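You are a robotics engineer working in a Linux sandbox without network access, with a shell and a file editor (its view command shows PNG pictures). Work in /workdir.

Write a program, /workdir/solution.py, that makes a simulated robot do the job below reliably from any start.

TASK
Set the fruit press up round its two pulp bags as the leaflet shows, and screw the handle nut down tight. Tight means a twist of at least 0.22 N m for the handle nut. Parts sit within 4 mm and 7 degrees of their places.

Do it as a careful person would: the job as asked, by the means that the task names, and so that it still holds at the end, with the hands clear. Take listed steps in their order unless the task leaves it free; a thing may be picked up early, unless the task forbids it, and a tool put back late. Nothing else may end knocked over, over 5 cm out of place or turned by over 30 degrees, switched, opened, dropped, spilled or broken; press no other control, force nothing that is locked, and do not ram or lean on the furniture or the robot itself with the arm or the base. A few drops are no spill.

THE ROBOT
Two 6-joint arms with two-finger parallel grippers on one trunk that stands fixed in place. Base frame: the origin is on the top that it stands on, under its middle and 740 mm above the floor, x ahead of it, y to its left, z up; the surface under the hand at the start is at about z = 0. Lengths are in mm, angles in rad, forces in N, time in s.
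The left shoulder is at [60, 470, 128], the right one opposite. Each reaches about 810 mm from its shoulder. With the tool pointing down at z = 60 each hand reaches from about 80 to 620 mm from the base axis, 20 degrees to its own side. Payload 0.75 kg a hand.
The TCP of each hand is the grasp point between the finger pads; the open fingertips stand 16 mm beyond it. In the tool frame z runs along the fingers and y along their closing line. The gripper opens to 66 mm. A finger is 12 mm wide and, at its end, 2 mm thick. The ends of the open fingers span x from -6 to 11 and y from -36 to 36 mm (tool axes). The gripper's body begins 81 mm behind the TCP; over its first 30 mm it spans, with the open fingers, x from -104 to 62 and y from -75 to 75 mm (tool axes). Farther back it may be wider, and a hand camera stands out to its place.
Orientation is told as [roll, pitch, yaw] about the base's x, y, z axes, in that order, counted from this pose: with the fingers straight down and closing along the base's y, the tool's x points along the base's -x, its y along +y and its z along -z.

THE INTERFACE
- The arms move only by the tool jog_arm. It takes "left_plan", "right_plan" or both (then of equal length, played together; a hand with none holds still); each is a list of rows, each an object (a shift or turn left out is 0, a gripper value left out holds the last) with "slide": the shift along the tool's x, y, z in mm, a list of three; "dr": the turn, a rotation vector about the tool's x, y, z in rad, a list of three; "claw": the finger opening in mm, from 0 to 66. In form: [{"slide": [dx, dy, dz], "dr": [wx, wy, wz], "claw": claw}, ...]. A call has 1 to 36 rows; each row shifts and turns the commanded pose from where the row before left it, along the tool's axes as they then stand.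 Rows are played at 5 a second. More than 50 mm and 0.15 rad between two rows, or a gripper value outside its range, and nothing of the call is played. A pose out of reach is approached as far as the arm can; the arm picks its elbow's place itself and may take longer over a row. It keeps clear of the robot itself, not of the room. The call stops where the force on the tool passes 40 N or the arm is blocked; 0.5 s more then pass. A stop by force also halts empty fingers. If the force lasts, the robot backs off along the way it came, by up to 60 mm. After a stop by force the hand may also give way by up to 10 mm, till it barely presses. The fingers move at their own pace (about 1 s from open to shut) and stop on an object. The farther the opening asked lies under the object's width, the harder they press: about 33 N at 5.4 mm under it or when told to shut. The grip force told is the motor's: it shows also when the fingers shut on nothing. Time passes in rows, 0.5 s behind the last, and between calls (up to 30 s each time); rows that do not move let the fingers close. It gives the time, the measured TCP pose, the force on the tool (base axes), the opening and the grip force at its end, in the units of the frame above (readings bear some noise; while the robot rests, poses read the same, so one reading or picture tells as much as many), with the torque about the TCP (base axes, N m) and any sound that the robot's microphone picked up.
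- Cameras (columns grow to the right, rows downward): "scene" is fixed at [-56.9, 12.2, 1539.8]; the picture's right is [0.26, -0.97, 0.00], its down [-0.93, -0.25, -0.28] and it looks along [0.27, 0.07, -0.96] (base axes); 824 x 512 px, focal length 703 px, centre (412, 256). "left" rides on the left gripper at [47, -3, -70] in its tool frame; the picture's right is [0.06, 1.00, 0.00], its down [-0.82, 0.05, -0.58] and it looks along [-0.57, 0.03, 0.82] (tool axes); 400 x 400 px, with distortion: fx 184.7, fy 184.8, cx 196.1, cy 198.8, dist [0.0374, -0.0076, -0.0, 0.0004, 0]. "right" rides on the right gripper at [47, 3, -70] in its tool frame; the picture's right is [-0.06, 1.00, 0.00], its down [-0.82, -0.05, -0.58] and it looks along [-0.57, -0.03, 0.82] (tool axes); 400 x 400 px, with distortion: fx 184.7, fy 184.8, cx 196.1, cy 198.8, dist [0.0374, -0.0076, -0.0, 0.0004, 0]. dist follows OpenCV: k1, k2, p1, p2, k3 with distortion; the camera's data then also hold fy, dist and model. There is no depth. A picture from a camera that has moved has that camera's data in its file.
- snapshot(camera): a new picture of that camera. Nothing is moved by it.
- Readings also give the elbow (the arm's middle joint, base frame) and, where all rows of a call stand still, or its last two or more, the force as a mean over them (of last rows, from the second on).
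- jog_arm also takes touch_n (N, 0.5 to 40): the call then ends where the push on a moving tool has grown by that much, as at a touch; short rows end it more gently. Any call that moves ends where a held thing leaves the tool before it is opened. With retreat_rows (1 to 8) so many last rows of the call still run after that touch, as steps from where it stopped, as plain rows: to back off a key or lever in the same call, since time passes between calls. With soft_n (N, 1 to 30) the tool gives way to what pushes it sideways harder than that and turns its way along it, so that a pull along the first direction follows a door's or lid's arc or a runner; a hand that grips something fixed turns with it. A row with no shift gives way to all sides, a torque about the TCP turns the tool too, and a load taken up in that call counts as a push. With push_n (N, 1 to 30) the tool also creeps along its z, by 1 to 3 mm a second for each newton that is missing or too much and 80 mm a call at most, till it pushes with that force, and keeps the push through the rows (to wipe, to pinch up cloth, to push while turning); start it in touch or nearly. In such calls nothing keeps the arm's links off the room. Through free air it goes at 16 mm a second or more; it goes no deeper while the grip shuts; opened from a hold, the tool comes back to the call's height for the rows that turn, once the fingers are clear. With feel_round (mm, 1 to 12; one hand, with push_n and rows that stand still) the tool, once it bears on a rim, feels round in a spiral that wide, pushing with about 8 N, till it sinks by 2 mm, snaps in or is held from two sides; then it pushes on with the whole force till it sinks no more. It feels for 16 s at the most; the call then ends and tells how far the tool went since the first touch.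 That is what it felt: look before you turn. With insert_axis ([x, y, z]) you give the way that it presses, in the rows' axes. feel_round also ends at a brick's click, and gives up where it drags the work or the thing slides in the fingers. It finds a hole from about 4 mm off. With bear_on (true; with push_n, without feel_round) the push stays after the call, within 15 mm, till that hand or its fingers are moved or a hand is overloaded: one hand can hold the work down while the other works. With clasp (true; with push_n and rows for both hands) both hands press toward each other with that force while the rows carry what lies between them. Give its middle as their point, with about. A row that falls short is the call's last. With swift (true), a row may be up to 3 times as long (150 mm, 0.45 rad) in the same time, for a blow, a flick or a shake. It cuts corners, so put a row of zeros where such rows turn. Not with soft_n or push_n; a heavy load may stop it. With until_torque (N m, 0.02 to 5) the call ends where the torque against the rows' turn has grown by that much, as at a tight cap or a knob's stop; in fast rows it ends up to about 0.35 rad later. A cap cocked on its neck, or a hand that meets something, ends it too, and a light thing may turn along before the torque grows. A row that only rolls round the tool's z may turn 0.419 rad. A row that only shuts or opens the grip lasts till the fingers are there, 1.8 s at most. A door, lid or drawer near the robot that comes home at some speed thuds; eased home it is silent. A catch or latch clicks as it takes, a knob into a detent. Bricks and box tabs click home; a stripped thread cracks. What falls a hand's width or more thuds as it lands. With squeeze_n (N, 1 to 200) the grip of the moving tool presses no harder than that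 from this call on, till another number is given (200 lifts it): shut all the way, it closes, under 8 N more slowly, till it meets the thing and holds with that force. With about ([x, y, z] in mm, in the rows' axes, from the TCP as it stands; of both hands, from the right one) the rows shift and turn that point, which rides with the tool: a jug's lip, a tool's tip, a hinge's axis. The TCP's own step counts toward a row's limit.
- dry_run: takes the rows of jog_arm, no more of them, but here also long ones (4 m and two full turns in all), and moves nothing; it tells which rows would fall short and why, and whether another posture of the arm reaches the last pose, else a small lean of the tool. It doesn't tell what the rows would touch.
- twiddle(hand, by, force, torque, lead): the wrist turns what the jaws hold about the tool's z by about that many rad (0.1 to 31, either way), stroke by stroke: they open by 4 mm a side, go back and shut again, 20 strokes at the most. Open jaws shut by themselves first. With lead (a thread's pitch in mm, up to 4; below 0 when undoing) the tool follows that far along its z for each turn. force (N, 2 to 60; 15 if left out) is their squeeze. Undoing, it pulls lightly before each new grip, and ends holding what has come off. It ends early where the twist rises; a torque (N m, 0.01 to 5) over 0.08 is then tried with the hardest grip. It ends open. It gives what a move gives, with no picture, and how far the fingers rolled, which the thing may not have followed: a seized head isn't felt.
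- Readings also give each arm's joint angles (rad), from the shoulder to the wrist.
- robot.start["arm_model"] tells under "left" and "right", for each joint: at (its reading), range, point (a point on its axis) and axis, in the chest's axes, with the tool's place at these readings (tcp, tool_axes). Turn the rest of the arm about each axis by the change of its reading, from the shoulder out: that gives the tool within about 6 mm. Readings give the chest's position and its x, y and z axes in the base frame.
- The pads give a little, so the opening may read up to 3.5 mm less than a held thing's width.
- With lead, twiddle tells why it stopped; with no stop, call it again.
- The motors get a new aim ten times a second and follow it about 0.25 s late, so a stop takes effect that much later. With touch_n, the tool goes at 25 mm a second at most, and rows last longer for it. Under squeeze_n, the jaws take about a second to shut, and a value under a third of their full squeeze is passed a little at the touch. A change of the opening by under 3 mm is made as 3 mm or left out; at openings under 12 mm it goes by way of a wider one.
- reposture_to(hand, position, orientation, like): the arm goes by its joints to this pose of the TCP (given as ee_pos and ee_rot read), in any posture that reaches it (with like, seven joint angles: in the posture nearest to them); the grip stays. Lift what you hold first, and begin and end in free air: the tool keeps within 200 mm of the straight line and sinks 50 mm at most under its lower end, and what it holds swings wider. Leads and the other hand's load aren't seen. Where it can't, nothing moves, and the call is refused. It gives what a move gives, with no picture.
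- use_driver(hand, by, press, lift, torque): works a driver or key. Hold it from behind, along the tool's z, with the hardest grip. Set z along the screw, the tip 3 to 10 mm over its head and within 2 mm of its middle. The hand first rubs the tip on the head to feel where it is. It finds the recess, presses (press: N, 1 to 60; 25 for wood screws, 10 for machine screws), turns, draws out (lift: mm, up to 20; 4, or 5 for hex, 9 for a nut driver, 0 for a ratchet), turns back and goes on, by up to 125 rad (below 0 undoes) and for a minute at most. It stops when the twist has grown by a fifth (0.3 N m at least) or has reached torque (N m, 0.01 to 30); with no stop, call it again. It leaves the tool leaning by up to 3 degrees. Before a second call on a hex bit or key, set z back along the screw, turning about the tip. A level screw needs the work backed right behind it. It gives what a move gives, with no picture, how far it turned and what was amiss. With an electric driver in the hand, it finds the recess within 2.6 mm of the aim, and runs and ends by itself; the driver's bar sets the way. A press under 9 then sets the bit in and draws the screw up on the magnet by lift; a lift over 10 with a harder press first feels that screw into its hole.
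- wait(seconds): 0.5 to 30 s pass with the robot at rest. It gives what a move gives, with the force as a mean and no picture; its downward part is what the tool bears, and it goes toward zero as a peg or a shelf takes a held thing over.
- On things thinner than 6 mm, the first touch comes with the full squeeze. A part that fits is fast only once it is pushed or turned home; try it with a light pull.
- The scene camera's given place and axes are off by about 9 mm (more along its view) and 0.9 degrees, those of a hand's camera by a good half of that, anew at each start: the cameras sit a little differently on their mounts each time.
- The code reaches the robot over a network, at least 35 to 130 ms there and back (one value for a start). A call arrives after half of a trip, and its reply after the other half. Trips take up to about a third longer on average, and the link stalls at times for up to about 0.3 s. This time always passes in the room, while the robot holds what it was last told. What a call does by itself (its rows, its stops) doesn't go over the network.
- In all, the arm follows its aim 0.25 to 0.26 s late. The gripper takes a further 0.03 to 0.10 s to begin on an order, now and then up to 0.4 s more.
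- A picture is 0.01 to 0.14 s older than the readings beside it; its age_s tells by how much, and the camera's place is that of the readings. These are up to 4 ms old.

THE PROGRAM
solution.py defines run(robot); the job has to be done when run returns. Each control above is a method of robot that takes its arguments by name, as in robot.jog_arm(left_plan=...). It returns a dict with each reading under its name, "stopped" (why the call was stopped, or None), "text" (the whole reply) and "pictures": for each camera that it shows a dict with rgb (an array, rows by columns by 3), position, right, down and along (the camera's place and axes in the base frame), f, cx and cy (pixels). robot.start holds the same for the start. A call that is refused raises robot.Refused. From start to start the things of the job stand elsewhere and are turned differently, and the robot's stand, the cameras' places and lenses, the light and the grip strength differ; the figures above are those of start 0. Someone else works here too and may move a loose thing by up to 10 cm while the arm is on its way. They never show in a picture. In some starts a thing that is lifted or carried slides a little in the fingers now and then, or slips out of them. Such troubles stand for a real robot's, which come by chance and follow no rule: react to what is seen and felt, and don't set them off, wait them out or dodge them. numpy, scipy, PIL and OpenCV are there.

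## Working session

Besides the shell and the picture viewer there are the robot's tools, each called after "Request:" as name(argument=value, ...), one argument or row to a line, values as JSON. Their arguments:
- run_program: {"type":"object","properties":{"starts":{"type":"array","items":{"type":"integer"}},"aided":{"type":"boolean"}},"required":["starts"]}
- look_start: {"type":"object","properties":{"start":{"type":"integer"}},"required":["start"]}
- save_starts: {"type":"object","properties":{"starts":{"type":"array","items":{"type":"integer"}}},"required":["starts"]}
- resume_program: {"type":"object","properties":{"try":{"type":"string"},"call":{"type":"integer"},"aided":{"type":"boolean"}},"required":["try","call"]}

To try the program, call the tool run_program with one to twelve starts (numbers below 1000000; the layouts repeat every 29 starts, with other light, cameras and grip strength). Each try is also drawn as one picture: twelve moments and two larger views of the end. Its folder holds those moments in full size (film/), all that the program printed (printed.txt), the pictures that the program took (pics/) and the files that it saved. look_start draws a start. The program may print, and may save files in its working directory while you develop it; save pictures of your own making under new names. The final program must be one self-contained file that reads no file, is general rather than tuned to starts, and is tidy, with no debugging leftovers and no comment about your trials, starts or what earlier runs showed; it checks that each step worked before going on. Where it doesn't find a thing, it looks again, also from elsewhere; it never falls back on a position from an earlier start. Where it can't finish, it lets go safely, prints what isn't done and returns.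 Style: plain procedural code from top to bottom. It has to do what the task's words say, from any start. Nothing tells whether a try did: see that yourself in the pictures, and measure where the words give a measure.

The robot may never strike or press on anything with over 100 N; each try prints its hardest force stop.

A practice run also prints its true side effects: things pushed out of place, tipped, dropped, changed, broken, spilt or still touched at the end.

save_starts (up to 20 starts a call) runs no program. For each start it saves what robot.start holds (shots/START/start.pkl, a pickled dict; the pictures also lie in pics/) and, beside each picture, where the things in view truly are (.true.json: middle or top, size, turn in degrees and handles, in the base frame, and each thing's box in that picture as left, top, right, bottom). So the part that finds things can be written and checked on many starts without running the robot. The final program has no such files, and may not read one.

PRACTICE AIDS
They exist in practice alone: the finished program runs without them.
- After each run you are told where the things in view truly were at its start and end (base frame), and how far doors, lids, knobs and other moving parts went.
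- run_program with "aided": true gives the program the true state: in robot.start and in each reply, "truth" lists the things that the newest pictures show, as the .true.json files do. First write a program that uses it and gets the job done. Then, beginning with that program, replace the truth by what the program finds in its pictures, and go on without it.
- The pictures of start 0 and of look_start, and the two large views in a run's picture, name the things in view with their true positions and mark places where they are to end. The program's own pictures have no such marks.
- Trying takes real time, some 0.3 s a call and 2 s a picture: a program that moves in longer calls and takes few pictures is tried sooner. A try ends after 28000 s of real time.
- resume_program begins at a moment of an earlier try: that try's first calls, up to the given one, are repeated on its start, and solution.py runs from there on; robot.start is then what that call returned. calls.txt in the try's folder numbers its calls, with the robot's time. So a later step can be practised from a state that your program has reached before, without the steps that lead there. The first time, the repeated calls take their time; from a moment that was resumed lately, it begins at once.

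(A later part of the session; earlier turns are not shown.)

```bash
cd /workdir && cat src/85_survey.py src/90_handle.py src/99_run.py
```

```text
# ---------------------------------------------------------------- getting to know the table

# Tool poses of the left arm for the survey: x, y, z, azimuth, tilt, roll; the right one mirrors them.
SURVEY = [(250, 250, 340, -45, 40, 150), (470, 220, 340, -60, 45, 130), (620, 300, 340, -40, 55, 180),
          (600, 410, 340, 0, 50, 160), (430, 410, 340, 20, 25, 110), (240, 130, 340, -90, 45, 90),
          (300, 410, 340, -30, 0, 0), (330, 200, 330, -70, 55, 0), (330, 400, 340, -100, 40, -60),
          (250, 330, 340, -20, 20, -100), (400, 330, 340, 0, 45, -140)]


def make_world(robot):
    w = Record(robot=robot, things=[], arms=[], fixtures=fixtures(), tray=None,
               shapes={kind: entry.make() for kind, entry in KINDS.items()})
    w.grips = {kind: make_grips(kind, w.shapes[kind]) for kind in GRIPS}
    for name, sense in (("left", -1), ("right", 1)):
        picture, stand = robot.start["pictures"][name], shift(60, -470.0 * sense, 128)
        arm = Record(name=name, sense=sense, stand=stand, offsets=np.zeros(6), errors=np.zeros(18),
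                     lead=np.zeros(6), load=None, white=np.array([128, 120, 108.0]))
        arm.lens = Record(fx=picture["f"], fy=picture["fy"], cx=picture["cx"], cy=picture["cy"],
                          k1=picture["dist"][0], k2=picture["dist"][1])
        arm.told = Record(sense=sense, stand=stand, offsets=np.zeros(6),
                          mount=inv(tool_reading(robot.start, arm)) @ camera_pose(picture))
        arm.mount = mount_from_fingers(arm, picture["rgb"], robot.start[name + "_grip_width"])
        w.arms.append(arm)
    take_readings(w, robot.start)
    return w


def swing(w, arm, goal):
    """Moves the joints straight to the goal; for use high above the table."""
    drive(w, arm, np.linspace(arm.joints, goal, 30)[1:], 44)


def rise_from_start(w):
    for arm in w.arms:
        outward = unit((arm.tool - arm.stand)[:3, 3] * (1, 1, 0))
        lean = step_pose(np.r_[0, 0, 0, np.cross(outward, (0, 0, 25 * DEG)) @ arm.tool[:3, :3]])
        glide(w, arm, shift(z=max(0, 335 - arm.tool[Z, 3])) @ arm.tool @ lean, 25)
    swing(w, w.arms[1], PARKED)


def survey(w, move):
    """Pictures of the whole table from both hands."""
    views = []
    for arm in w.arms:
        move(w, other_arm(w, arm), PARKED)
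        for x, y, z, azimuth, tilt, roll in SURVEY:
            side = -arm.sense
            tool = shift(x, side * y, z) @ leaning(side * azimuth * DEG, tilt * DEG, side * roll * DEG)
            move(w, arm, np.clip(solve_joints(arm, tool), JOINT_LOW + 0.06, JOINT_HIGH - 0.06))
            views.append(look(w, arm))
    return views


# ---------------------------------------------------------------- picking and placing

SQUEEZE = {"bag": 15}
IN_HAND_DOUBT = spread(2.5, 1, 2.5, 1.5, 3, 1.5)
FIXED_DOUBT = spread(0.15, 0.15, 0.15, 0.05, 0.05, 0.1)
SEATED_DOUBT = spread(0.4, 0.4, 0.3, 0.3, 0.3, 0.4)


def make_way(w, move):
    """Parks the free arm if it stands where the working one has to go."""
    other = other_arm(w, move.arm)
    swept = cKDTree(arm_skin(move.arm, holder_postures(move), move.opening))
    if clearance(swept, other, other.joints, other.opening) < 19:
        travel(w, other, PARKED)


def locate(w, arm, thing):
    """Finds the thing afresh in a picture from the hand that is about to take it."""
    view = look(w, arm)
    thing.doubt = resting_doubt(thing.pose, 4, 5, 0.7)
    for spans in ((8, 5), (3, 2)):
        adjust([view], [thing], w.things, spans, free_views=False)
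    thing.merit = thing.support * filling([view], thing, w.things)[0]
    if thing.merit < 0.2:
        raise RuntimeError(f"a {thing.kind} is no longer where it was")


def take_hold(w, move):
    """Looks at the thing from close by, goes in and shuts the fingers on it."""
    arm, thing = move.arm, move.thing
    locate(w, arm, thing)
    tool = thing.pose @ move.grip
    glide(w, arm, tool @ shift(z=-min(32, 12 + move.width)), 14)
    glide(w, arm, tool, 7)
    settle(w, arm, tool, 1.2)
    set_fingers(w, arm, 0, squeeze_n=SQUEEZE.get(thing.kind, 200))


def let_go(w, arm, opening):
    if arm.load:
        arm.load.held, arm.load = False, None
    set_fingers(w, arm, opening)
    glide(w, arm, arm.tool @ shift(z=-55), 9)


def pick(w, move):
    arm, thing = move.arm, move.thing
    take_hold(w, move)
    if not move.width - 6 < arm.opening < move.width + 3:
        let_go(w, arm, move.opening)
        raise RuntimeError(f"the grip on a {thing.kind} missed")
    thing.held, arm.load, arm.grip, arm.held_width = True, thing, inv(move.grip), arm.opening
    glide(w, arm, shift(z=LIFT) @ arm.tool, 8)


def press_parts(w):
    """The base and all that is in the press, as fixed marks for the cameras."""
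    marks = [thing for thing in w.things if thing.kind == "base" or thing.placed]
    for thing in marks:
        thing.doubt = FIXED_DOUBT if thing.kind == "base" else SEATED_DOUBT
    return marks + [make_thing(w, "spindle", marks[0].pose, FIXED_DOUBT)]


def fit_to_press(w, views, thing, span, carrier=None):
    """Fits the thing in views that are themselves fitted to the press."""
    marks = press_parts(w)
    poses = [mark.pose for mark in marks]
    for spans in ((span, 0.6 * span), (2.5, 2)):
        adjust(views, [thing] + marks, w.things, spans, carrier)
        for mark, pose in zip(marks, poses):
            mark.pose = pose


def measure_load(w, arm, watcher, span):
    """Measures how the load sits in the fingers, against the press."""
    views = [look(w, camera) for camera in (arm, watcher) if camera]
    thing, axes = arm.load, inv(arm.grip) @ shift(*PAD_CENTRE)
    thing.doubt = twists(axes) @ IN_HAND_DOUBT
    fit_to_press(w, views, thing, span, views[0])
    arm.grip = inv(arm.tool) @ thing.pose


def foot_points(arm):
    shape = arm.load.shape
    return apply(arm.grip, corners(*np.c_[shape.low, shape.high][:2] * 0.8, [0]))


def bring_over(w, move, station, watcher):
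    """Holds the load at the station, as the cameras see it."""
    arm = move.arm
    for attempt in range(3):
        settle(w, arm, station @ inv(arm.grip), 1.5, foot_points(arm))
        measure_load(w, arm, watcher, 5)
        if misfit(arm.tool, station @ inv(arm.grip), foot_points(arm)) < 3:
            break
    settle(w, arm, station @ inv(arm.grip), 0.9, foot_points(arm))


def height_over(thing, seat):
    return (inv(seat) @ thing.pose)[Z, 3]


def jiggle(w, arm):
    """Shakes the load a little sideways and about its upright, to let it drop into its place."""
    pose, phase = arm.load.pose, np.linspace(0, 1, 34)[1:]
    swell = np.sin(np.pi * phase) ** 0.7
    poses = (shift(*(5 * swell * [np.cos(8 * np.pi * phase), np.sin(8 * np.pi * phase)])) @ pose
             @ turn(Z, 2.5 * DEG * swell * np.sin(5 * np.pi * phase)))
    drive(w, arm, solve_joints(arm, poses @ inv(arm.grip)), 5)


def lower(w, arm, seat):
    """Lowers the load to its seat in short steps; tells whether it got there."""
    owed, jiggles = 0.0, 0
    while height_over(arm.load, seat) > 0.3:
        height = height_over(arm.load, seat)
        if owed > 4 and height < 2.5:
            break
        if owed > 6:
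            if jiggles == 2:
                return False
            jiggles, step = jiggles + 1, 0
            jiggle(w, arm)
        else:
            step = min(height + 1.5, 9, 9 - owed)
            glide(w, arm, shift(z=-step) @ arm.tool, 3)
        owed = max(0, owed + step - height + height_over(arm.load, seat))
    return True


def put(w, move, watcher):
    arm = move.arm
    travel(w, arm, solve_joints(arm, move.stations[0] @ inv(arm.grip)))
    measure_load(w, arm, watcher, 10)
    settle(w, arm, move.stations[0] @ inv(arm.grip), 2 if move.final else 6, foot_points(arm))
    for attempt in range(4):
        glide(w, arm, move.stations[-1] @ inv(arm.grip), 6)
        bring_over(w, move, move.stations[-1], watcher)
        if lower(w, arm, move.seat):
            return let_go(w, arm, move.opening)
    raise RuntimeError(f"a {move.thing.kind} does not go down into its place")


def check_seat(w, move):
    """Looks whether the thing sits in its place, and marks it as placed if so."""
    thing = move.thing
    thing.doubt = spread(1.5, 1.5, 1.5, 2, 2, 2)
    fit_to_press(w, [look(w, arm) for arm in w.arms], thing, 6)
    error = pose_step(inv(move.seat) @ thing.pose)
    thing.placed = thing.support > 0.3 and norm(error[:3]) < 3.5 and norm(error[3:]) < 6 * DEG
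    if not thing.placed:
        raise RuntimeError(f"a {thing.kind} does not sit right")


def carry_out(w, move):
    arm, thing, watcher = move.arm, move.thing, None
    make_way(w, move)
    travel(w, arm, holder_postures(move)[0], move.opening)
    if move.stations is None:
        take_hold(w, move)
        let_go(w, arm, move.opening)
        thing.pose = move.seat
        return
    vantage = plan_watch(w, move) if move.final else None
    if vantage is not None:
        watcher = other_arm(w, arm)
        travel(w, watcher, vantage, WIDE_OPEN)
    pick(w, move)
    put(w, move, watcher)
    if move.final:
        check_seat(w, move)
    else:
        thing.regrips += 1


def assemble(w):
    for kind in STEPS:
        while any(not thing.placed for thing in of_kind(w, kind)):
            carry_out(w, plan_move(w, kind))


def run(robot):
    w = make_world(robot)
    rise_from_start(w)
    map_table(w, survey(w, swing))
    w.tray = w.things[0].pose @ shift(z=49)
    assemble(w)
```

```bash
cd /workdir && cat src/40_vision.py
```

```text
# ---------------------------------------------------------------- pictures

# Hue (degrees), hue tolerance and the least and most saturation, in log(R/G), log(B/G).
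TINTS = {"red": (-5, 22, 0.25, 9), "purple": (42, 26, 0.25, 9), "green": (-150, 45, 0.15, 9),
         "wood": (-60, 20, 0.2, 0.9), "brass": (-77, 13, 0.6, 9)}
JOINT_DOUBT = np.array([0.9, 0.45, 0.35, 2.5, 2, 2.5]) * DEG
MOUNT_DOUBT = spread(0.4, 0.4, 0.4, 0.2, 0.2, 0.2)
STAND_DOUBT = spread(5.5, 2.5, 0.4, 0.3, 0.3, 0.1)
ARM_PLAY = spread(0.7, 0.7, 0.7, 0.15, 0.15, 0.15)


def ramp(value, width):
    return np.clip(0.5 + value / width, 0, 1)


def likeness(colours, rgb, white):
    """How well pixels match each named colour, from 0 to 1; white is the bare table's colour."""
    level = (rgb + 6) / (white + 6)
    red, blue = np.log(level[..., 0] / level[..., 1]), np.log(level[..., 2] / level[..., 1])
    hue, strength = np.arctan2(blue, red), np.hypot(red, blue)
    plain = ramp(0.3 - strength, 0.2)
    matches = []
    for colour in colours:
        if colour in TINTS:
            middle, tolerance, least, most = TINTS[colour]
            match = (ramp(tolerance - abs(wrap(hue - middle * DEG)) / DEG, 12)
                     * ramp(strength - least, least * 0.7) * ramp(most - strength, 0.4))
        elif colour == "dark":
            match = plain * ramp(0.62 - level[..., 1], 0.25)
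        elif colour == "pale":
            match = plain * ramp(level[..., 1] - 1.1, 0.2)
        else:
            match = plain
        if colour == "wood":
            glaring = ramp(rgb[..., 0] - 242, 12) * ramp(-blue - 0.1, 0.1) * ramp(0.3 - red, 0.1)
            match = np.maximum(match, glaring)
        matches.append(match)
    return matches


def camera_pose(picture):
    pose = shift(*picture["position"])
    axes = np.array([picture["right"], picture["down"], picture["along"]]).T
    pose[:3, :3] = Rotation.from_matrix(axes).as_matrix()
    return pose


def project(lens, points):
    """Pixels of points given in the camera's frame."""
    depth = np.maximum(points[..., Z], 1)
    x, y = points[..., X] / depth, points[..., Y] / depth
    square = np.minimum(x * x + y * y, 3)
    gain = 1 + square * (lens.k1 + square * lens.k2)
    return np.stack([x * gain * lens.fx + lens.cx, y * gain * lens.fy + lens.cy], -1)


def sample(image, pixels):
    pixels = pixels.astype(np.float32)
    return cv2.remap(image, pixels[..., 0], pixels[..., 1], cv2.INTER_LINEAR,
                     borderMode=cv2.BORDER_REPLICATE)


def in_sight(view, points):
    """Pixels of points in the camera's frame, and which are in the picture, clear of the robot."""
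    pixels = project(view.lens, points)
    height, width = view.near.shape
    inside = ((pixels[..., 0] > 3) & (pixels[..., 0] < width - 4)
              & (pixels[..., 1] > 3) & (pixels[..., 1] < height - 4) & (points[..., Z] > 8))
    index = np.where(inside[..., None], pixels + 0.5, 0).astype(int)
    return pixels, inside & (points[..., Z] < view.near[index[..., 1], index[..., 0]])


def robot_depth(w, view, size):
    """For each pixel, the depth from which the robot itself is in the way."""
    near = np.full(size, 5000, np.int16)
    pieces = [(piece, arm is view.arm) for arm in w.arms for piece in
              arm_pieces(arm, arm.joints, arm.opening)[len(HAND_BOXES) * (arm is view.arm):]]
    seen = [(apply(inv(view.pose), piece), own) for piece, own in pieces]
    for points, own in sorted(seen, key=lambda item: -item[0][:, Z].min()):
        chords = np.linspace(points[:, None], points[None], 7).reshape(-1, 3)
        chords = chords[chords[:, Z] > 3]
        if len(chords):
            hull = cv2.convexHull(np.clip(project(view.lens, chords), -2000, 2000).astype(np.int32))
            depth = int(chords[:, Z].min())
            cv2.fillConvexPoly(near, hull, depth)
            cv2.polylines(near, [hull], True, depth, 5 if own else 3)
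    return near


def make_view(w, arm, picture):
    joints = solve_joints(arm.told, camera_pose(picture) @ inv(arm.told.mount))
    view = Record(arm=arm, lens=arm.lens, joints=joints, pose=tool_pose(arm, joints) @ arm.mount,
                  rgb=cv2.GaussianBlur(np.asarray(picture["rgb"], np.uint8), (0, 0), 0.6))
    view.near = robot_depth(w, view, view.rgb.shape[:2])
    spots = corners(np.arange(20, 700, 10), np.arange(-520, 520, 10), [0])
    pixels, clear = in_sight(view, apply(inv(view.pose), spots))
    view.table = view.rgb[tuple(pixels[clear].astype(int).T[::-1])].astype(np.float32)
    view.white = table_colour(view)
    return view


def table_colour(view):
    """The colour of the bare table in this picture."""
    bare = view.table[likeness(["grey"], view.table, view.arm.white)[0] > 0.5]
    return np.median(bare, 0) if len(bare) > 100 else view.arm.white


def balance_white(w, views):
    for arm in w.arms:
        arm.white = np.median(np.vstack([view.table for view in views if view.arm is arm]), 0)
    for view in views:
        view.white = table_colour(view)


def mount_from_fingers(arm, rgb, opening):
    """Where the camera truly sits on the hand, from the outline of the fingers in its picture."""
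    sides = [((9.07, 1.44, 15.77), (17.26, 19.04, -25), 1, np.linspace(0.06, 0.8, 14)),
             ((-0.96, 0.04, 15.77), (-15.49, 4.02, -25), -1, np.linspace(0.06, 0.8, 14)),
             ((9.07, 0.04, 15.77), (-0.96, 0.04, 15.77), -1, np.linspace(0.25, 0.75, 4))]
    points, runs = [], []
    for finger in (1, -1):
        for start, end, sense, shares in sides:
            start, end = (np.array([start, end]) + (0, opening / 2, 0)) * (1, finger, 1)
            points += [start + share * (end - start) for share in shares]
            runs += [sense * finger * unit(end - start)] * len(shares)
    points, ahead = (apply(inv(arm.told.mount), np.add(points, k * np.array(runs))) for k in (0, 1))
    across = unit(project(arm.lens, ahead) - project(arm.lens, points))[:, ::-1] * (-1, 1)
    bright = cv2.GaussianBlur(np.asarray(rgb, np.float32).max(2), (0, 0), 0.8)
    offset = np.zeros(3)
    for pitch, count, gap, ceiling in ((1.2, 13, 2, 110), (0.4, 4, 1, 255), (0.1, 4, 1, 255)):
        trials = offset + pitch * corners(*[range(-count, count + 1)] * 3)
        pixels = project(arm.lens, points - trials[:, None])
        image = np.minimum(bright, ceiling)
        contrast = sample(image, pixels - gap * across) - sample(image, pixels + gap * across)
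        offset = trials[contrast.mean(1).argmax()]
    return arm.told.mount @ shift(*offset)


# ---------------------------------------------------------------- fitting shapes to pictures

def covered(points, triangles):
    """Which points lie behind one of the triangles, all in the camera's frame."""
    a, b, c = triangles.astype(np.float32).swapaxes(0, 1)
    normal = np.cross(b - a, c - a)
    height = (normal * a).sum(1)
    a, b, c, normal, height = (part[height < 0] for part in (a, b, c, normal, height))
    points = (points - 0.8 * unit(points)).astype(np.float32)
    hit = points @ normal.T < height
    for u, v in ((a, b), (b, c), (c, a)):
        hit &= points @ np.cross(u, v).T <= 0
    return hit.any(1)


def hidden(view, points, scene):
    """Which points, in the camera's frame, lie behind a thing of the scene."""
    behind = np.zeros(len(points), bool)
    rays, to_camera = unit(points), inv(view.pose)
    for thing in scene:
        seen = to_camera @ thing.pose
        middle = apply(seen, thing.shape.middle)[0]
        close = ~behind & (middle @ middle - (rays @ middle) ** 2 < thing.shape.radius ** 2)
        if close.any():
            behind[close] = covered(points[close], apply(seen, thing.shape.triangles))
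    return behind


def edge_points(view, thing, scene):
    """Points on the thing's edges that the view should show, in the thing's own frame."""
    seen = inv(view.pose) @ thing.pose
    start, end, one, other = thing.shape.edges.swapaxes(0, 1)
    toward = inv(seen)[:3, 3] - start
    front, also = (toward * one).sum(1) > 0, (toward * other).sum(1) > 0
    chosen = np.flatnonzero((front != also) | (thing.shape.sharp & front & also))
    a, b = (project(view.lens, apply(seen, ends[chosen])) for ends in (start, end))
    lengths = np.minimum(norm(a - b, axis=1), 400) / 3
    marks = np.arange(0.5, lengths.sum())
    slot = np.searchsorted(np.cumsum(lengths), marks)
    edge = chosen[slot]
    run = (end - start)[edge]
    points = end[edge] - run * ((np.cumsum(lengths)[slot] - marks) / lengths[slot])[:, None]
    outward = (np.cross(run, toward[edge]) * (one + other)[edge]).sum(1)
    run = unit(run) * np.where(outward < 0, -1, 1)[:, None]
    clear = in_sight(view, apply(seen, points))[1]
    clear[clear] = ~hidden(view, apply(seen, points[clear]), scene)
    points, run, edge = points[clear], run[clear], edge[clear]
    rays = unit(apply(seen, points))
    beside = 2000 * (rays + 0.012 * unit(np.cross(rays, run @ seen[:3, :3].T)))
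    alike = [item for item in scene if item.shape.colour == thing.shape.colour]
    stark = (front != also)[edge] & ~hidden(view, beside, alike) & (thing.shape.colour != "grey")
    return Record(view=view, thing=thing, points=points, runs=run, stark=stark,
                  drawn=thing.shape.drawn[edge])


def find_edges(pair, span):
    """Looks for edges up to span pixels to either side of where the pair's points should be."""
    view, seen = pair.view, inv(pair.view.pose) @ pair.thing.pose
    points = apply(seen, pair.points)
    pixels = project(view.lens, points)
    along = unit(project(view.lens, apply(seen, pair.points + 0.05 * pair.runs)) - pixels)
    across = along[:, ::-1] * (-1, 1)
    pitch = 1.0 if span > 4 else 0.5
    offsets = np.arange(-span - 3, span + 3.01, pitch)
    line = pixels[:, None] + offsets[:, None] * across[:, None]
    profile = sum(sample(view.rgb, line + k * along[:, None]) / np.float32(3) for k in (-1.2, 0, 1.2))
    match = likeness([pair.thing.shape.colour], profile, view.white)[0]
    far, close = int(2 / pitch), int(1 / pitch)
    slope = norm(profile[:, 2:] - profile[:, :-2], axis=2) / (3.46 * pitch)
    index = np.arange(far + close, len(offsets) - far - close)
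    before, peak, after = slope[:, index - 2], slope[:, index - 1], slope[:, index]
    inner, outer = match[:, index - far], match[:, index + far]
    fitting = np.where(pair.stark[:, None], inner * (1 - 0.8 * outer), 0.6 * inner * (1 + outer) / 2)
    fitting = np.where(pair.drawn[:, None], 0.6 * np.maximum(inner, outer), fitting)
    worth = (peak > before) * (peak >= after) * ramp(peak - 5, 7) * (0.04 + 0.96 * fitting)
    place = offsets[index] + pitch * (before - after) / np.minimum(
        2 * (before + after) - 4 * peak, -1e-6)
    best = np.argsort(-worth, 1)[:, :5]
    pair.offsets, pair.worth = (np.take_along_axis(part, best, 1) for part in (place, worth))
    gradient = np.stack([((project(view.lens, points + 0.01 * axis) - pixels) * across).sum(1)
                         for axis in np.eye(3)], 1) @ view.pose[:3, :3].T * 100
    pair.rates = np.c_[gradient, np.cross(apply(view.pose, points), gradient)]
    pair.noise = np.hypot(0.45, 0.3 * norm(gradient, axis=1))


def calibration_twists(view):
    """How one standard error in each joint, the camera's mount and the arm's stand moves a view."""
    arm = view.arm
    return np.c_[joint_twists(arm, view.joints) * JOINT_DOUBT,
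                 twists(view.pose @ inv(arm.mount)) @ MOUNT_DOUBT, twists(arm.stand) @ STAND_DOUBT]


def adjust(views, things, scene, spans, carrier=None, free_views=True, calibrate=False):
    """Moves views and things, each within its doubt, till their edges lie on the pictures' edges.

    A held thing moves with the carrier's view. Each thing is told its support: the share of its
    edge points that found an edge. Returns the unknowns, in standard errors, by their owners.
    """
    causes = {id(view): {id(view): twists(view.pose @ inv(view.arm.mount)) @ ARM_PLAY}
              if free_views else {} for view in views}
    if calibrate:
        for view in views:
            causes[id(view)][view.arm.name] = calibration_twists(view)
    for thing in things:
        causes[id(thing)] = {id(thing): twists(thing.pose) @ thing.doubt}
        if thing.held:
            causes[id(thing)].update(causes[id(carrier)])
    widths = {key: block.shape[1] for cause in causes.values() for key, block in cause.items()}
    slots = {key: slice(end - widths[key], end)
             for key, end in zip(widths, np.cumsum(list(widths.values())))}
    size = sum(widths.values())
    basis = {owner: np.zeros((6, size)) for owner in causes}
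    for owner, cause in causes.items():
        for key, block in cause.items():
            basis[owner][:, slots[key]] = block
    origins = [(item, item.pose) for item in views + things]
    pairs = [edge_points(view, thing, scene) for view in views for thing in things]
    pairs = [pair for pair in pairs if len(pair.points) >= 6]
    unknowns, earlier = np.zeros(size), np.zeros(size)
    if calibrate:
        for view in views:
            earlier[slots[view.arm.name]] = view.arm.errors
    for span in spans:
        for pair in pairs:
            find_edges(pair, span)
        before = unknowns
        for blur in np.geomspace(span / 2, max(span / 5, 0.5), 4):
            information, pull = np.eye(size), -unknowns - earlier
            for pair in pairs:
                lever = basis[id(pair.thing)] - basis[id(pair.view)]
                used = np.flatnonzero(lever.any(0))
                miss = pair.offsets - (pair.rates @ (lever @ (unknowns - before)))[:, None]
                votes = pair.worth * np.exp(-0.5 * (miss / np.maximum(blur, pair.noise)[:, None]) ** 2)
                total = votes.sum(1)
                weight = min(1, 80 / len(total)) / (total + 0.3) / np.maximum(blur, pair.noise) ** 2
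                stiffness = pair.rates.T @ (pair.rates * (weight * total)[:, None])
                information[np.ix_(used, used)] += lever[:, used].T @ stiffness @ lever[:, used]
                pull += lever.T @ (pair.rates.T @ (weight * (votes * miss).sum(1)))
                pair.support = np.minimum(votes.max(1) / 0.5, 1)
            unknowns = unknowns + np.linalg.solve(information, pull)
        for item, origin in origins:
            item.pose = origin @ step_pose(np.linalg.solve(twists(origin), basis[id(item)] @ unknowns))
    for item, _ in origins:
        support = np.concatenate([[0]] + [pair.support for pair in pairs
                                          if item is pair.thing or item is pair.view])
        item.support, item.points_seen = support.mean(), len(support) - 1
    return Record(unknowns=unknowns, slots=slots, covariance=inv(information), pairs=pairs)
```

```bash
cd /workdir && cat src/50_search.py; cat dev/trailer.py dev/hooks.py dev/logs.py; ls dev tmp runs; nproc
```

```text
# ---------------------------------------------------------------- searching the table

CELL = 4.0
LEVELS = np.array([5, 13, 21, 31, 44, 60, 82, 108.0])
CHANNELS = ["red", "purple", "green", "wood", "brass", "dark", "pale", "grey"]
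WHOLE_TABLE = ((30, 830), (-720, 740))


def colour_volume(views, area):
    """For each cell above the table and each colour, the share of the views that see it there."""
    xs, ys = (np.arange(*side, CELL) for side in area)
    cells = np.stack(np.meshgrid(xs, ys, LEVELS, indexing="ij"), -1).astype(np.float32)
    cells = cells.reshape(len(xs), -1, 3)
    votes = np.zeros((len(CHANNELS),) + cells.shape[:2], np.float32)
    total = np.zeros(cells.shape[:2], np.float32)
    for view in views:
        image = view.rgb.astype(np.float32)
        maps = likeness(CHANNELS, image, view.white)
        contrast = cv2.morphologyEx(image[..., 1], cv2.MORPH_GRADIENT, np.ones((5, 5)))
        maps[-1] = maps[-1] * ramp(contrast / view.white[1] - 0.2, 0.25)
        points = apply(inv(view.pose).astype(np.float32), cells)
        pixels, clear = in_sight(view, points)
        weight = clear * np.clip((800 - norm(points, axis=-1)) / 400, 0, 1)
        total += weight
        for channel, colour_map in zip(votes, maps):
            channel += weight * sample(colour_map.astype(np.float32), pixels)
    shares = (votes / (total + 0.15)).reshape(len(CHANNELS), len(xs), len(ys), -1)
    return Record(xs=xs, ys=ys, shares=dict(zip(CHANNELS, shares)))


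def template(shape, pose):
    """What the colour volume should hold round a thing: weights, level by level, summing to 0."""
    half = int((shape.radius + norm(shape.middle[:2])) / CELL) + 6
    cells = np.stack(np.meshgrid(*[np.arange(-half, half + 1) * CELL] * 2, indexing="ij"), -1)
    skin = apply(pose, shape.skin)
    size = int(half * CELL + 260) // 2
    share = np.zeros((len(LEVELS),) + cells.shape[:2], np.float32)
    for slant in -arc(0.8, np.pi / 3 if shape.colour == "pale" else np.pi * 5 / 6, 6):
        shadow = np.zeros((2 * size, 2 * size), np.float32)
        spots = np.round((skin[:, :2] - skin[:, 2:] * slant) / 2).astype(int) + size
        shadow[spots[:, Y], spots[:, X]] = 1
        shadow = cv2.morphologyEx(shadow, cv2.MORPH_CLOSE, np.ones((3, 3)))
        share += [sample(shadow, (cells - z * slant) / 2 + size) / 6 for z in LEVELS]
    core = share ** 4
    around = cv2.dilate((core.max(0) > 0.5).astype(np.uint8), np.ones((9, 9)))
    halo = (1 - share) ** 4 * around * (LEVELS < skin[:, Z].max() + 30)[:, None, None]
    return core / core.sum() - halo / halo.sum()


def candidates(volume, shape, poses, count):
    """The places where the volume looks most like the thing in one of these poses, best first."""
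    shares = np.ascontiguousarray(np.moveaxis(volume.shares[shape.colour], -1, 0))
    scores = np.array([sum(cv2.filter2D(level, -1, weights, borderType=cv2.BORDER_CONSTANT)
                           for level, weights in zip(shares, template(shape, pose)) if weights.any())
                       for pose in poses])
    best = scores.max(0)
    peaks = np.argwhere((best == cv2.dilate(best, np.ones((9, 9)))) & (best > 0.1))
    peaks = peaks[np.argsort(-best[tuple(peaks.T)])[:count]]
    return [shift(volume.xs[i], volume.ys[j]) @ poses[scores[:, i, j].argmax()] for i, j in peaks]


def make_thing(w, kind, pose, doubt=None):
    return Record(kind=kind, shape=w.shapes[kind], pose=pose, doubt=doubt, held=False,
                  placed=False, regrips=0, support=0.0, points_seen=0, merit=0.0)


def of_kind(w, kind):
    return [thing for thing in w.things if thing.kind == kind]


def middle_of(thing):
    return apply(thing.pose, thing.shape.middle)[0]


def resting_doubt(pose, distance, degrees, height=0.01):
    """Uncertainty of a thing that may shift and turn on what it rests on."""
    level = pose[:3, :3].T
    return block_diag(level, level) @ spread(distance, distance, height, height / 3, height / 3,
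                                             degrees)


def views_of(views, point, count):
    """The nearest views that have this point in sight."""
    seen = [apply(inv(view.pose), point) for view in views]
    order = np.argsort([norm(spot) for spot in seen])
    return [views[k] for k in order if in_sight(views[k], seen[k])[1].all()][:count]


def filling(views, thing, scene):
    """The share of the thing's visible skin that has its colour, and how much of it is visible."""
    skin = thing.shape.skin[::len(thing.shape.skin) // 150]
    skin = apply(thing.pose, thing.shape.middle + 0.95 * (skin - thing.shape.middle))
    others, matches = [item for item in scene if item is not thing], [np.zeros(0)]
    for view in views:
        points = apply(inv(view.pose), skin)
        pixels, clear = in_sight(view, points)
        clear[clear] = ~hidden(view, points[clear], others)
        rgb = sample(view.rgb, pixels[None])[0, clear].astype(np.float32)
        matches.append(likeness([thing.shape.colour], rgb, view.white)[0])
    matches = np.concatenate(matches)
    return matches.sum() / (len(matches) + 1), len(matches) / len(skin)


def overlaps(thing, others):
    """Whether the thing would share its room with another."""
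    skin = apply(thing.pose, thing.shape.skin[::5])
    for other in others:
        local = apply(inv(other.pose), skin)
        inside = ((local > other.shape.low - 4) & (local < other.shape.high + 4)).all(1).mean()
        if inside > (0.15 if other.kind == thing.kind else 0.45):
            return True
    return False


def best_fit(w, views, kind, guesses, slack=4):
    """The thing of this kind that fits the views best, starting from each guess of its pose."""
    views = views_of(views, apply(guesses[0], w.shapes[kind].middle)[0], 9)
    trials = [make_thing(w, kind, pose, resting_doubt(pose, slack, 12)) for pose in guesses]
    for spans, keep in (((slack + 3, 4), 3), ((3, 2), 1)):
        for trial in trials:
            adjust(views, [trial], w.things + [trial], spans, free_views=False)
        trials = sorted(trials, key=lambda trial: -trial.support)[:keep]
    best = trials[0]
    best.merit = best.support * filling(views, best, w.things)[0] * min(1, best.points_seen / 150)
    return best


def guesses_near(w, kind, pose):
    """Poses to start fitting from, for a thing that the colour volume puts about here."""
    if kind == "leaflet":
        return pose @ shift(y=np.arange(-180, 181, 15))
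    step = {"base": 15, "floor": 15, "hoop": 15, "bag": 60, "stave": 60}.get(kind, 180)
    guesses = pose @ turn(Z, np.arange(0, KINDS[kind].period, step) * DEG)
    for rack in of_kind(w, "rack") if kind == "stave" else []:
        x, y, _ = apply(inv(rack.pose), pose[:3, 3])[0]
        if abs(x) < 54 and abs(y) < 148:
            slots = rack.pose @ shift(np.copysign(34.2, x), y + np.array([0, -10, 10]), 8)
            return np.vstack([shift(z=8) @ guesses, slots, slots @ turn(Z, np.pi)])
    return guesses


def discover(w, views, volume, kind, slack=4):
    """Adds the missing things of this kind to the scene, as far as the views show them."""
    missing = KINDS[kind].count - len(of_kind(w, kind))
    if not missing:
        return
    fixed = kind in ("rack", "leaflet")
    yaws = np.arange(-12, 13, 4) if fixed else np.arange(0, KINDS[kind].period, 30)
    spots = candidates(volume, w.shapes[kind], turn(Z, yaws * DEG), 3 * missing + 3)
    found = [best_fit(w, views, kind, guesses_near(w, kind, pose), slack) for pose in spots
             if not overlaps(make_thing(w, kind, pose), w.things)]
    for thing in sorted(found, key=lambda thing: -thing.merit):
        if missing and thing.merit > 0.16 and not overlaps(thing, w.things):
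            thing = best_fit(w, views, kind, [thing.pose], 1)
            if thing.merit > 0.16:
                w.things.append(thing)
                missing -= 1


def recalibrate(w, views, spans, slack):
    """Fits the arms' joint offsets, mounts and stands so that all views agree on the things."""
    for thing in w.things:
        thing.doubt = resting_doubt(thing.pose, slack, 3)
    fit = adjust(views, w.things, w.things, spans, calibrate=True)
    for arm in w.arms:
        error = fit.unknowns[fit.slots[arm.name]]
        arm.errors = arm.errors + error
        arm.offsets = JOINT_DOUBT * arm.errors[:6]
        arm.mount = step_pose(MOUNT_DOUBT @ error[6:12]) @ arm.mount
        arm.stand = arm.stand @ step_pose(STAND_DOUBT @ error[12:])
    for view in views:
        view.pose = tool_pose(view.arm, view.joints) @ view.arm.mount


def map_table(w, views):
    """Finds the press, calibrates the arms on it and on the bulky things, then finds the rest."""
    balance_white(w, views)
    spots = candidates(colour_volume(views, WHOLE_TABLE), w.shapes["base"], [np.eye(4)], 1)
    if not spots:
        raise RuntimeError("the press base is not to be seen")
    w.things = [make_thing(w, "base", spots[0])]
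    for spans in ((30, 20), (16, 10), (8, 5)):
        recalibrate(w, views, spans, 15)
    guesses = guesses_near(w, "base", w.things.pop().pose)
    w.things = [best_fit(w, views, "base", guesses)]
    recalibrate(w, views, (6, 4), 10)
    volume = colour_volume(views, WHOLE_TABLE)
    for kind in ("rack", "bag", "plate", "floor"):
        discover(w, views, volume, kind, 8)
    for spans in ((10, 6), (5, 3)):
        recalibrate(w, views, spans, 10)
    del w.things[1:]
    volume = colour_volume(views, WHOLE_TABLE)
    for kind in KINDS:
        discover(w, views, volume, kind)
    for spans in ((5, 3), (3, 2), (2, 2)):
        recalibrate(w, views, spans, 6)


# ================================================================ DEV ONLY
import pickle as _pk, time as _tm, os as _os, traceback as _tb, sys as _sys
np.set_printoptions(precision=2, suppress=True, linewidth=220)
_D = Record(calls=0, time=0.0, cpu0=_tm.process_time(), log=None, n=0)


def say(*a):
    print(f"[{_D.calls} {_D.time:.0f}s]", *a, flush=True)


class _Proxy:
    def __init__(s, robot):
        s.r, s.start, s.Refused = robot, robot.start, getattr(robot, "Refused", Exception)
        s.put("start", {}, robot.start)

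    def put(s, name, kw, reply):
        _D.time = reply.get("time", _D.time)
        if _D.log is None:
            return
        r = dict(reply)
        r["pictures"] = {c: dict(p, rgb=cv2.imencode(".png", np.asarray(p["rgb"], np.uint8))[1])
                         for c, p in (r.get("pictures") or {}).items()}
        _pk.dump((name, kw, r), _D.log); _D.log.flush()

    def __getattr__(s, name):
        def call(**kw):
            reply = getattr(s.r, name)(**kw)
            _D.calls += 1
            s.put(name, kw, reply)
            return reply
        return call


def save_state(w, tag):
    if _D.log is None:
        return
    d = dict(vars(w))
    for k in ("robot", "shapes", "grips", "fixtures"):
        d.pop(k)
    shapes = [t.shape for t in w.things]
    for t in w.things:
        t.shape = None
    _pk.dump(d, open(f"state_{tag}.pkl", "wb"))
    for t, s in zip(w.things, shapes):
        t.shape = s


def load_state(path, robot):
    w = Record(robot=robot, fixtures=fixtures(), shapes={k: e.make() for k, e in KINDS.items()},
               **_pk.load(open(path, "rb")))
    w.grips = {k: make_grips(k, w.shapes[k]) for k in GRIPS}
    for t in w.things:
        t.shape = w.shapes[t.kind]
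    return w


def _hook(name, after=None, before=None):
    if name not in globals():
        return
    f = globals()[name]

    def g(*a, **k):
        if before:
            before(*a, **k)
        r = f(*a, **k)
        if after:
            after(r, *a, **k)
        return r
    globals()[name] = g


_hook("map_table", lambda r, w, v: say("map", len(w.things), "cpu %.0f" % (_tm.process_time() - _D.cpu0),
      " ".join("%s %.2f" % (t.kind[:2], t.merit) for t in w.things)))
#HOOKS
_run = run


def run(robot, record=True):
    _D.log = open("log.pkl", "wb") if record else None
    try:
        _run(_Proxy(robot))
    except Exception:
        say("CRASH", _tb.format_exc())
    say("END cpu %.0f" % (_tm.process_time() - _D.cpu0))
_T = Record(f=None)


def tr(*a):
    if _T.f is None:
        _T.f = open("trace.txt", "w") if _D.log else _sys.stdout
    print(f"[{_D.calls} {_D.time:.0f}]", *a, file=_T.f, flush=True)


def _d(a, b):
    s = pose_step(inv(a) @ b)
    return "(%.1f %.1f %.1f | %.1f %.1f %.1f)" % (*s[:3], *(s[3:] / DEG))


def _plan0(w, kind):
    _D.n += 1
    save_state(w, "%02d_%s_c%d" % (_D.n, kind, _D.calls))


def _plan1(m, w, kind):
    tr("==== MOVE", _D.n, m.thing.kind, m.arm.name, "final" if m.final else "turn" if m.stations is None else "regrip",
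       "tilt %.0f w %.0f" % (np.arccos(-m.grip[2, 2]) / DEG, m.width), "from", m.thing.pose[:2, 3].round(), "to", m.seat[:2, 3].round(),
       "cpu %.0f" % (_tm.process_time() - _D.cpu0))


_hook("plan_move", _plan1, _plan0)
_hook("locate", lambda r, w, a, t: tr("locate", _d(_T.p, t.pose), "sup %.2f merit %.2f n %d" % (t.support, t.merit, t.points_seen)),
      lambda w, a, t: setattr(_T, "p", t.pose))
_hook("fit_to_press", lambda r, w, v, t, s, c=None: tr("fit" if c else "CHECK", _d(_T.p, t.pose), "sup %.2f n %d" % (t.support, t.points_seen),
      "views", *["%.2f/%d" % (x.support, x.points_seen) + _d(tool_pose(x.arm, x.joints) @ x.arm.mount, x.pose) for x in v]),
      lambda w, v, t, s, c=None: setattr(_T, "p", t.pose))
_hook("check_seat", lambda r, w, m: tr("seated", _d(m.seat, m.thing.pose)))
_hook("settle", lambda r, w, a, tool, *p: tr("settle %d calls" % (_D.calls - _T.c), "%.1f" % misfit(a.tool, tool, p[1] if len(p) > 1 else np.array([[4, 0, 16.]]))),
      lambda *a: setattr(_T, "c", _D.calls))
_hook("glide", lambda r, w, a, tool, *p: tr("   glide %.0f" % norm((_T.g - tool)[:3, 3]), "err", ((a.tool @ inv(tool) @ _T.f0(a, tool)) - _T.f0(a, tool))[:3, 3].round(1), "F", a.force),
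      lambda w, a, *p: setattr(_T, "g", a.tool))
_T.f0 = lambda a, tool: tool @ a.grip if a.load else tool
_hook("set_fingers", lambda r, w, a, o, **k: tr("fingers", o, "->", a.opening))
_hook("travel", lambda r, w, a, g, *o: tr("travel", a.name, "err %.1f" % norm((a.tool - tool_pose(a, g))[:3, 3])))
_hook("find_route", lambda r, *a: tr("   route", None if r is None else "%d pts mingap %.0f" % (len(r[1]), r[1].min())))
_hook("lower", lambda r, w, a, seat: tr("lower", r, _d(seat, a.load.pose)))
_hook("jiggle", lambda r, w, a: tr("jiggle z", a.load.pose[2, 3].round(1)))
from surv import *
def readlog(d,pics=False):
    f=open(glob.glob(f'/workdir/runs/{d}/log.pkl')[0],'rb');L=[]
    while True:
        try: n,kw,r=pickle.load(f)
        except EOFError: return L
        if pics:
            for p in r['pictures'].values(): p['rgb']=cv2.imdecode(p['rgb'],1)
        L.append((n,kw,r))
def lags(d):
    L=readlog(d);out={}
    for h,s in (('left',-1),('right',1)):
        a=Record(sense=s,stand=shift(60,-470.*s,128),offsets=np.zeros(6));aim=rp(L[0][2],h);R=[]
        for i,(n,kw,r) in enumerate(L):
            if n!='jog_arm': continue
            path=[aim]
            for row in kw.get(h+'_plan',[]):
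                aim=aim@step_pose(np.r_[row.get('slide',[0]*3),row.get('dr',[0]*3)]);path.append(aim)
            if r['stopped']: break
            R.append(Record(i=i,t=r['time'],moved=h+'_plan' in kw,c=solve_joints(a,np.array(path)),q=solve_joints(a,rp(r,h)),F=np.array(r[h+'_ft_force']),w=r[h+'_grip_width'],gf=r[h+'_gripper_force'],aim=aim,M=rp(r,h)))
        out[h]=R
    return out
dev:
P.py
__pycache__
build.py
fake.py
fit.py
hooks.py
kin.py
logs.py
models.py
mv.py
plot.py
shapefit.py
sheet.py
sim.py
surv.py
trailer.py
truth.py

runs:
003_start10
004_start10
005_start13
006_start13
007_start13
008_start13
009_start17
009_start2
009_start21
009_start5
009_start7
009_start9
010_start2
010_start9
011_start0
011_start1
011_start10
011_start11
011_start12
011_start13
011_start3
011_start4
011_start6
011_start8
012_start0
012_start3
012_start4
012_start6

tmp:
a.png
b.png
base0.pkl
base1.pkl
base2.pkl
cal17.pkl
cal2.pkl
cal21.pkl
cal5.pkl
cal7.pkl
cal9.pkl
camposes.pkl
cover.py
det17.pkl
det2.pkl
det21.pkl
det5.pkl
det7.pkl
det9.pkl
fail.pkl
floorV.pkl
m0.png
m1.png
m2.png
m3.png
m4.png
o1.txt
o2.txt
prog.py
prog_0.py
t1.py
t10.py
t11.py
t2.py
t3.py
t4.py
t5.py
t6.py
t7.py
t8.py
t9.py
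tru17.pkl
tru2.pkl
tru21.pkl
tru5.pkl
tru7.pkl
tru9.pkl
u1.py
u10.py
u2.py
u3.py
u4.py
u5.py
u6.py
u7.py
u8.py
u9.py
v1.py
v2.py
v3.py
v4.py
v5.py
v6.py
v7.py
v8.py
v9.py
2
```

```bash
cd /workdir; cat tmp/v8.py dev/fake.py; ls runs/012_start0 runs/012_start0/film
```

```text
import sys;sys.path.insert(0,'dev')
from fake import *
import io
prog.locate=lambda w,a,t:None
prog.fit_to_press=lambda w,v,t,*a:setattr(t,'support',1)
prog.FRICTION_LAG=np.zeros(6);prog.tr=lambda *a:out.append(' '.join(map(str,a)))
for s in map(int,sys.argv[1:]):
    out=[];f=Fake(s);w=make_world(f);rise_from_start(w);swing(w,w.arms[0],PARKED)
    try: w.things=[make_thing(w,x.kind,x.pose) for x in pickle.load(open(f'tmp/det{s}.pkl','rb'))[0].things]
    except FileNotFoundError: w.things=true_things(w,s);w.things.append(make_thing(w,'leaflet',shift(600,w.things[0].pose[1,3]-272)))
    w.tray=w.things[0].pose@shift(z=49)
    def sf(w,arm,o,**k): jog(w,arm,[{'claw':o or cur[0].width}])
    prog.set_fingers=sf;cur=[0];co=prog.carry_out;t=time.time()
    for kind in STEPS:
        while any(not x.placed for x in of_kind(w,kind)):
            cur[0]=m=plan_move(w,kind)
            try: carry_out(w,m)
            except RuntimeError as e: print(s,e,[o for o in out if "MOVE" in o][-1]);a=m.arm;goal=solve_joints(a,m.stations[0]@inv(a.grip));print(a.joints,goal,clearance(room_round(w,a),a,np.array([a.joints,goal]),a.opening,load_points(a)),clearance(room_round(w,a),a,np.array([a.joints,goal]),a.opening));pickle.dump((w.things,w.arms,goal,a.name),open("tmp/fail.pkl","wb"));raise SystemExit
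    g=[int(o.split()[-1]) for o in out if 'mingap' in o]
    print(s,'cpu',round(time.time()-t),'sim',round(f.t),'calls',f.n,'pics',f.pics,'noroute',sum('route None' in o for o in out),'travels',len(g),sorted(g)[:10])
open('tmp/o1.txt','w').write('\n'.join(out))
from surv import *
class Fake:
    """kinematic stand-in: checks row limits, returns readings, no real pictures"""
    def __init__(s,n):
        s.start=pickle.load(open(f'/workdir/shots/{n%29}/start.pkl','rb'));s.r={k:v for k,v in s.start.items() if k!='pictures'};s.r['stopped']=None
        s.M={h:rp(s.r,h) for h in ('left','right')};s.mount={h:inv(s.M[h])@camera_pose(s.start['pictures'][h]) for h in s.M};s.t=0;s.n=0;s.pics=0;s.trace=[]
    def jog_arm(s,**kw):
        for h in s.M:
            rows=kw.get(h+'_plan',[]);assert len(rows)<=36
            for r in rows:
                d=np.array(r.get('slide',[0,0,0]));a=np.array(r.get('dr',[0,0,0]));assert norm(d)<=50 and norm(a)<=.15,(d,a)
                s.M[h]=s.M[h]@step_pose(np.r_[d,a]);s.t+=.2;s.trace.append((h,s.M[h]))
                if 'claw' in r: s.r[h+'_grip_width']=r['claw']
            s.r[h+'_ee_pos']=s.M[h][:3,3].tolist();s.r[h+'_ee_rot']=Rotation.from_matrix((s.M[h]@FINGERS_DOWN)[:3,:3]).as_euler('xyz').tolist()
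        s.t+=.55;s.n+=1;s.r['time']=s.t;return dict(s.r)
    def snapshot(s,camera):
        C=s.M[camera]@s.mount[camera];s.pics+=1
        return dict(pictures={camera:dict(s.start['pictures'][camera],position=C[:3,3],right=C[:3,0],down=C[:3,1],along=C[:3,2])})
runs/012_start0:
calls.txt
film
film.png
log.pkl
pics
printed.txt
solution.py
state_01_floor_c53.pkl
state_02_bag_c85.pkl
state_03_bag_c115.pkl
state_04_stave_c158.pkl
state_05_stave_c185.pkl
state_06_stave_c212.pkl
state_07_stave_c241.pkl
state_08_stave_c270.pkl
state_09_stave_c295.pkl
state_10_stave_c326.pkl
state_11_stave_c359.pkl
state_12_stave_c383.pkl
trace.txt

runs/012_start0/film:
00_0s.png
01_37s.png
02_58s.png
03_97s.png
04_126s.png
05_186s.png
06_235s.png
07_278s.png
08_352s.png
09_437s.png
10_517s.png
11_628s.png
```

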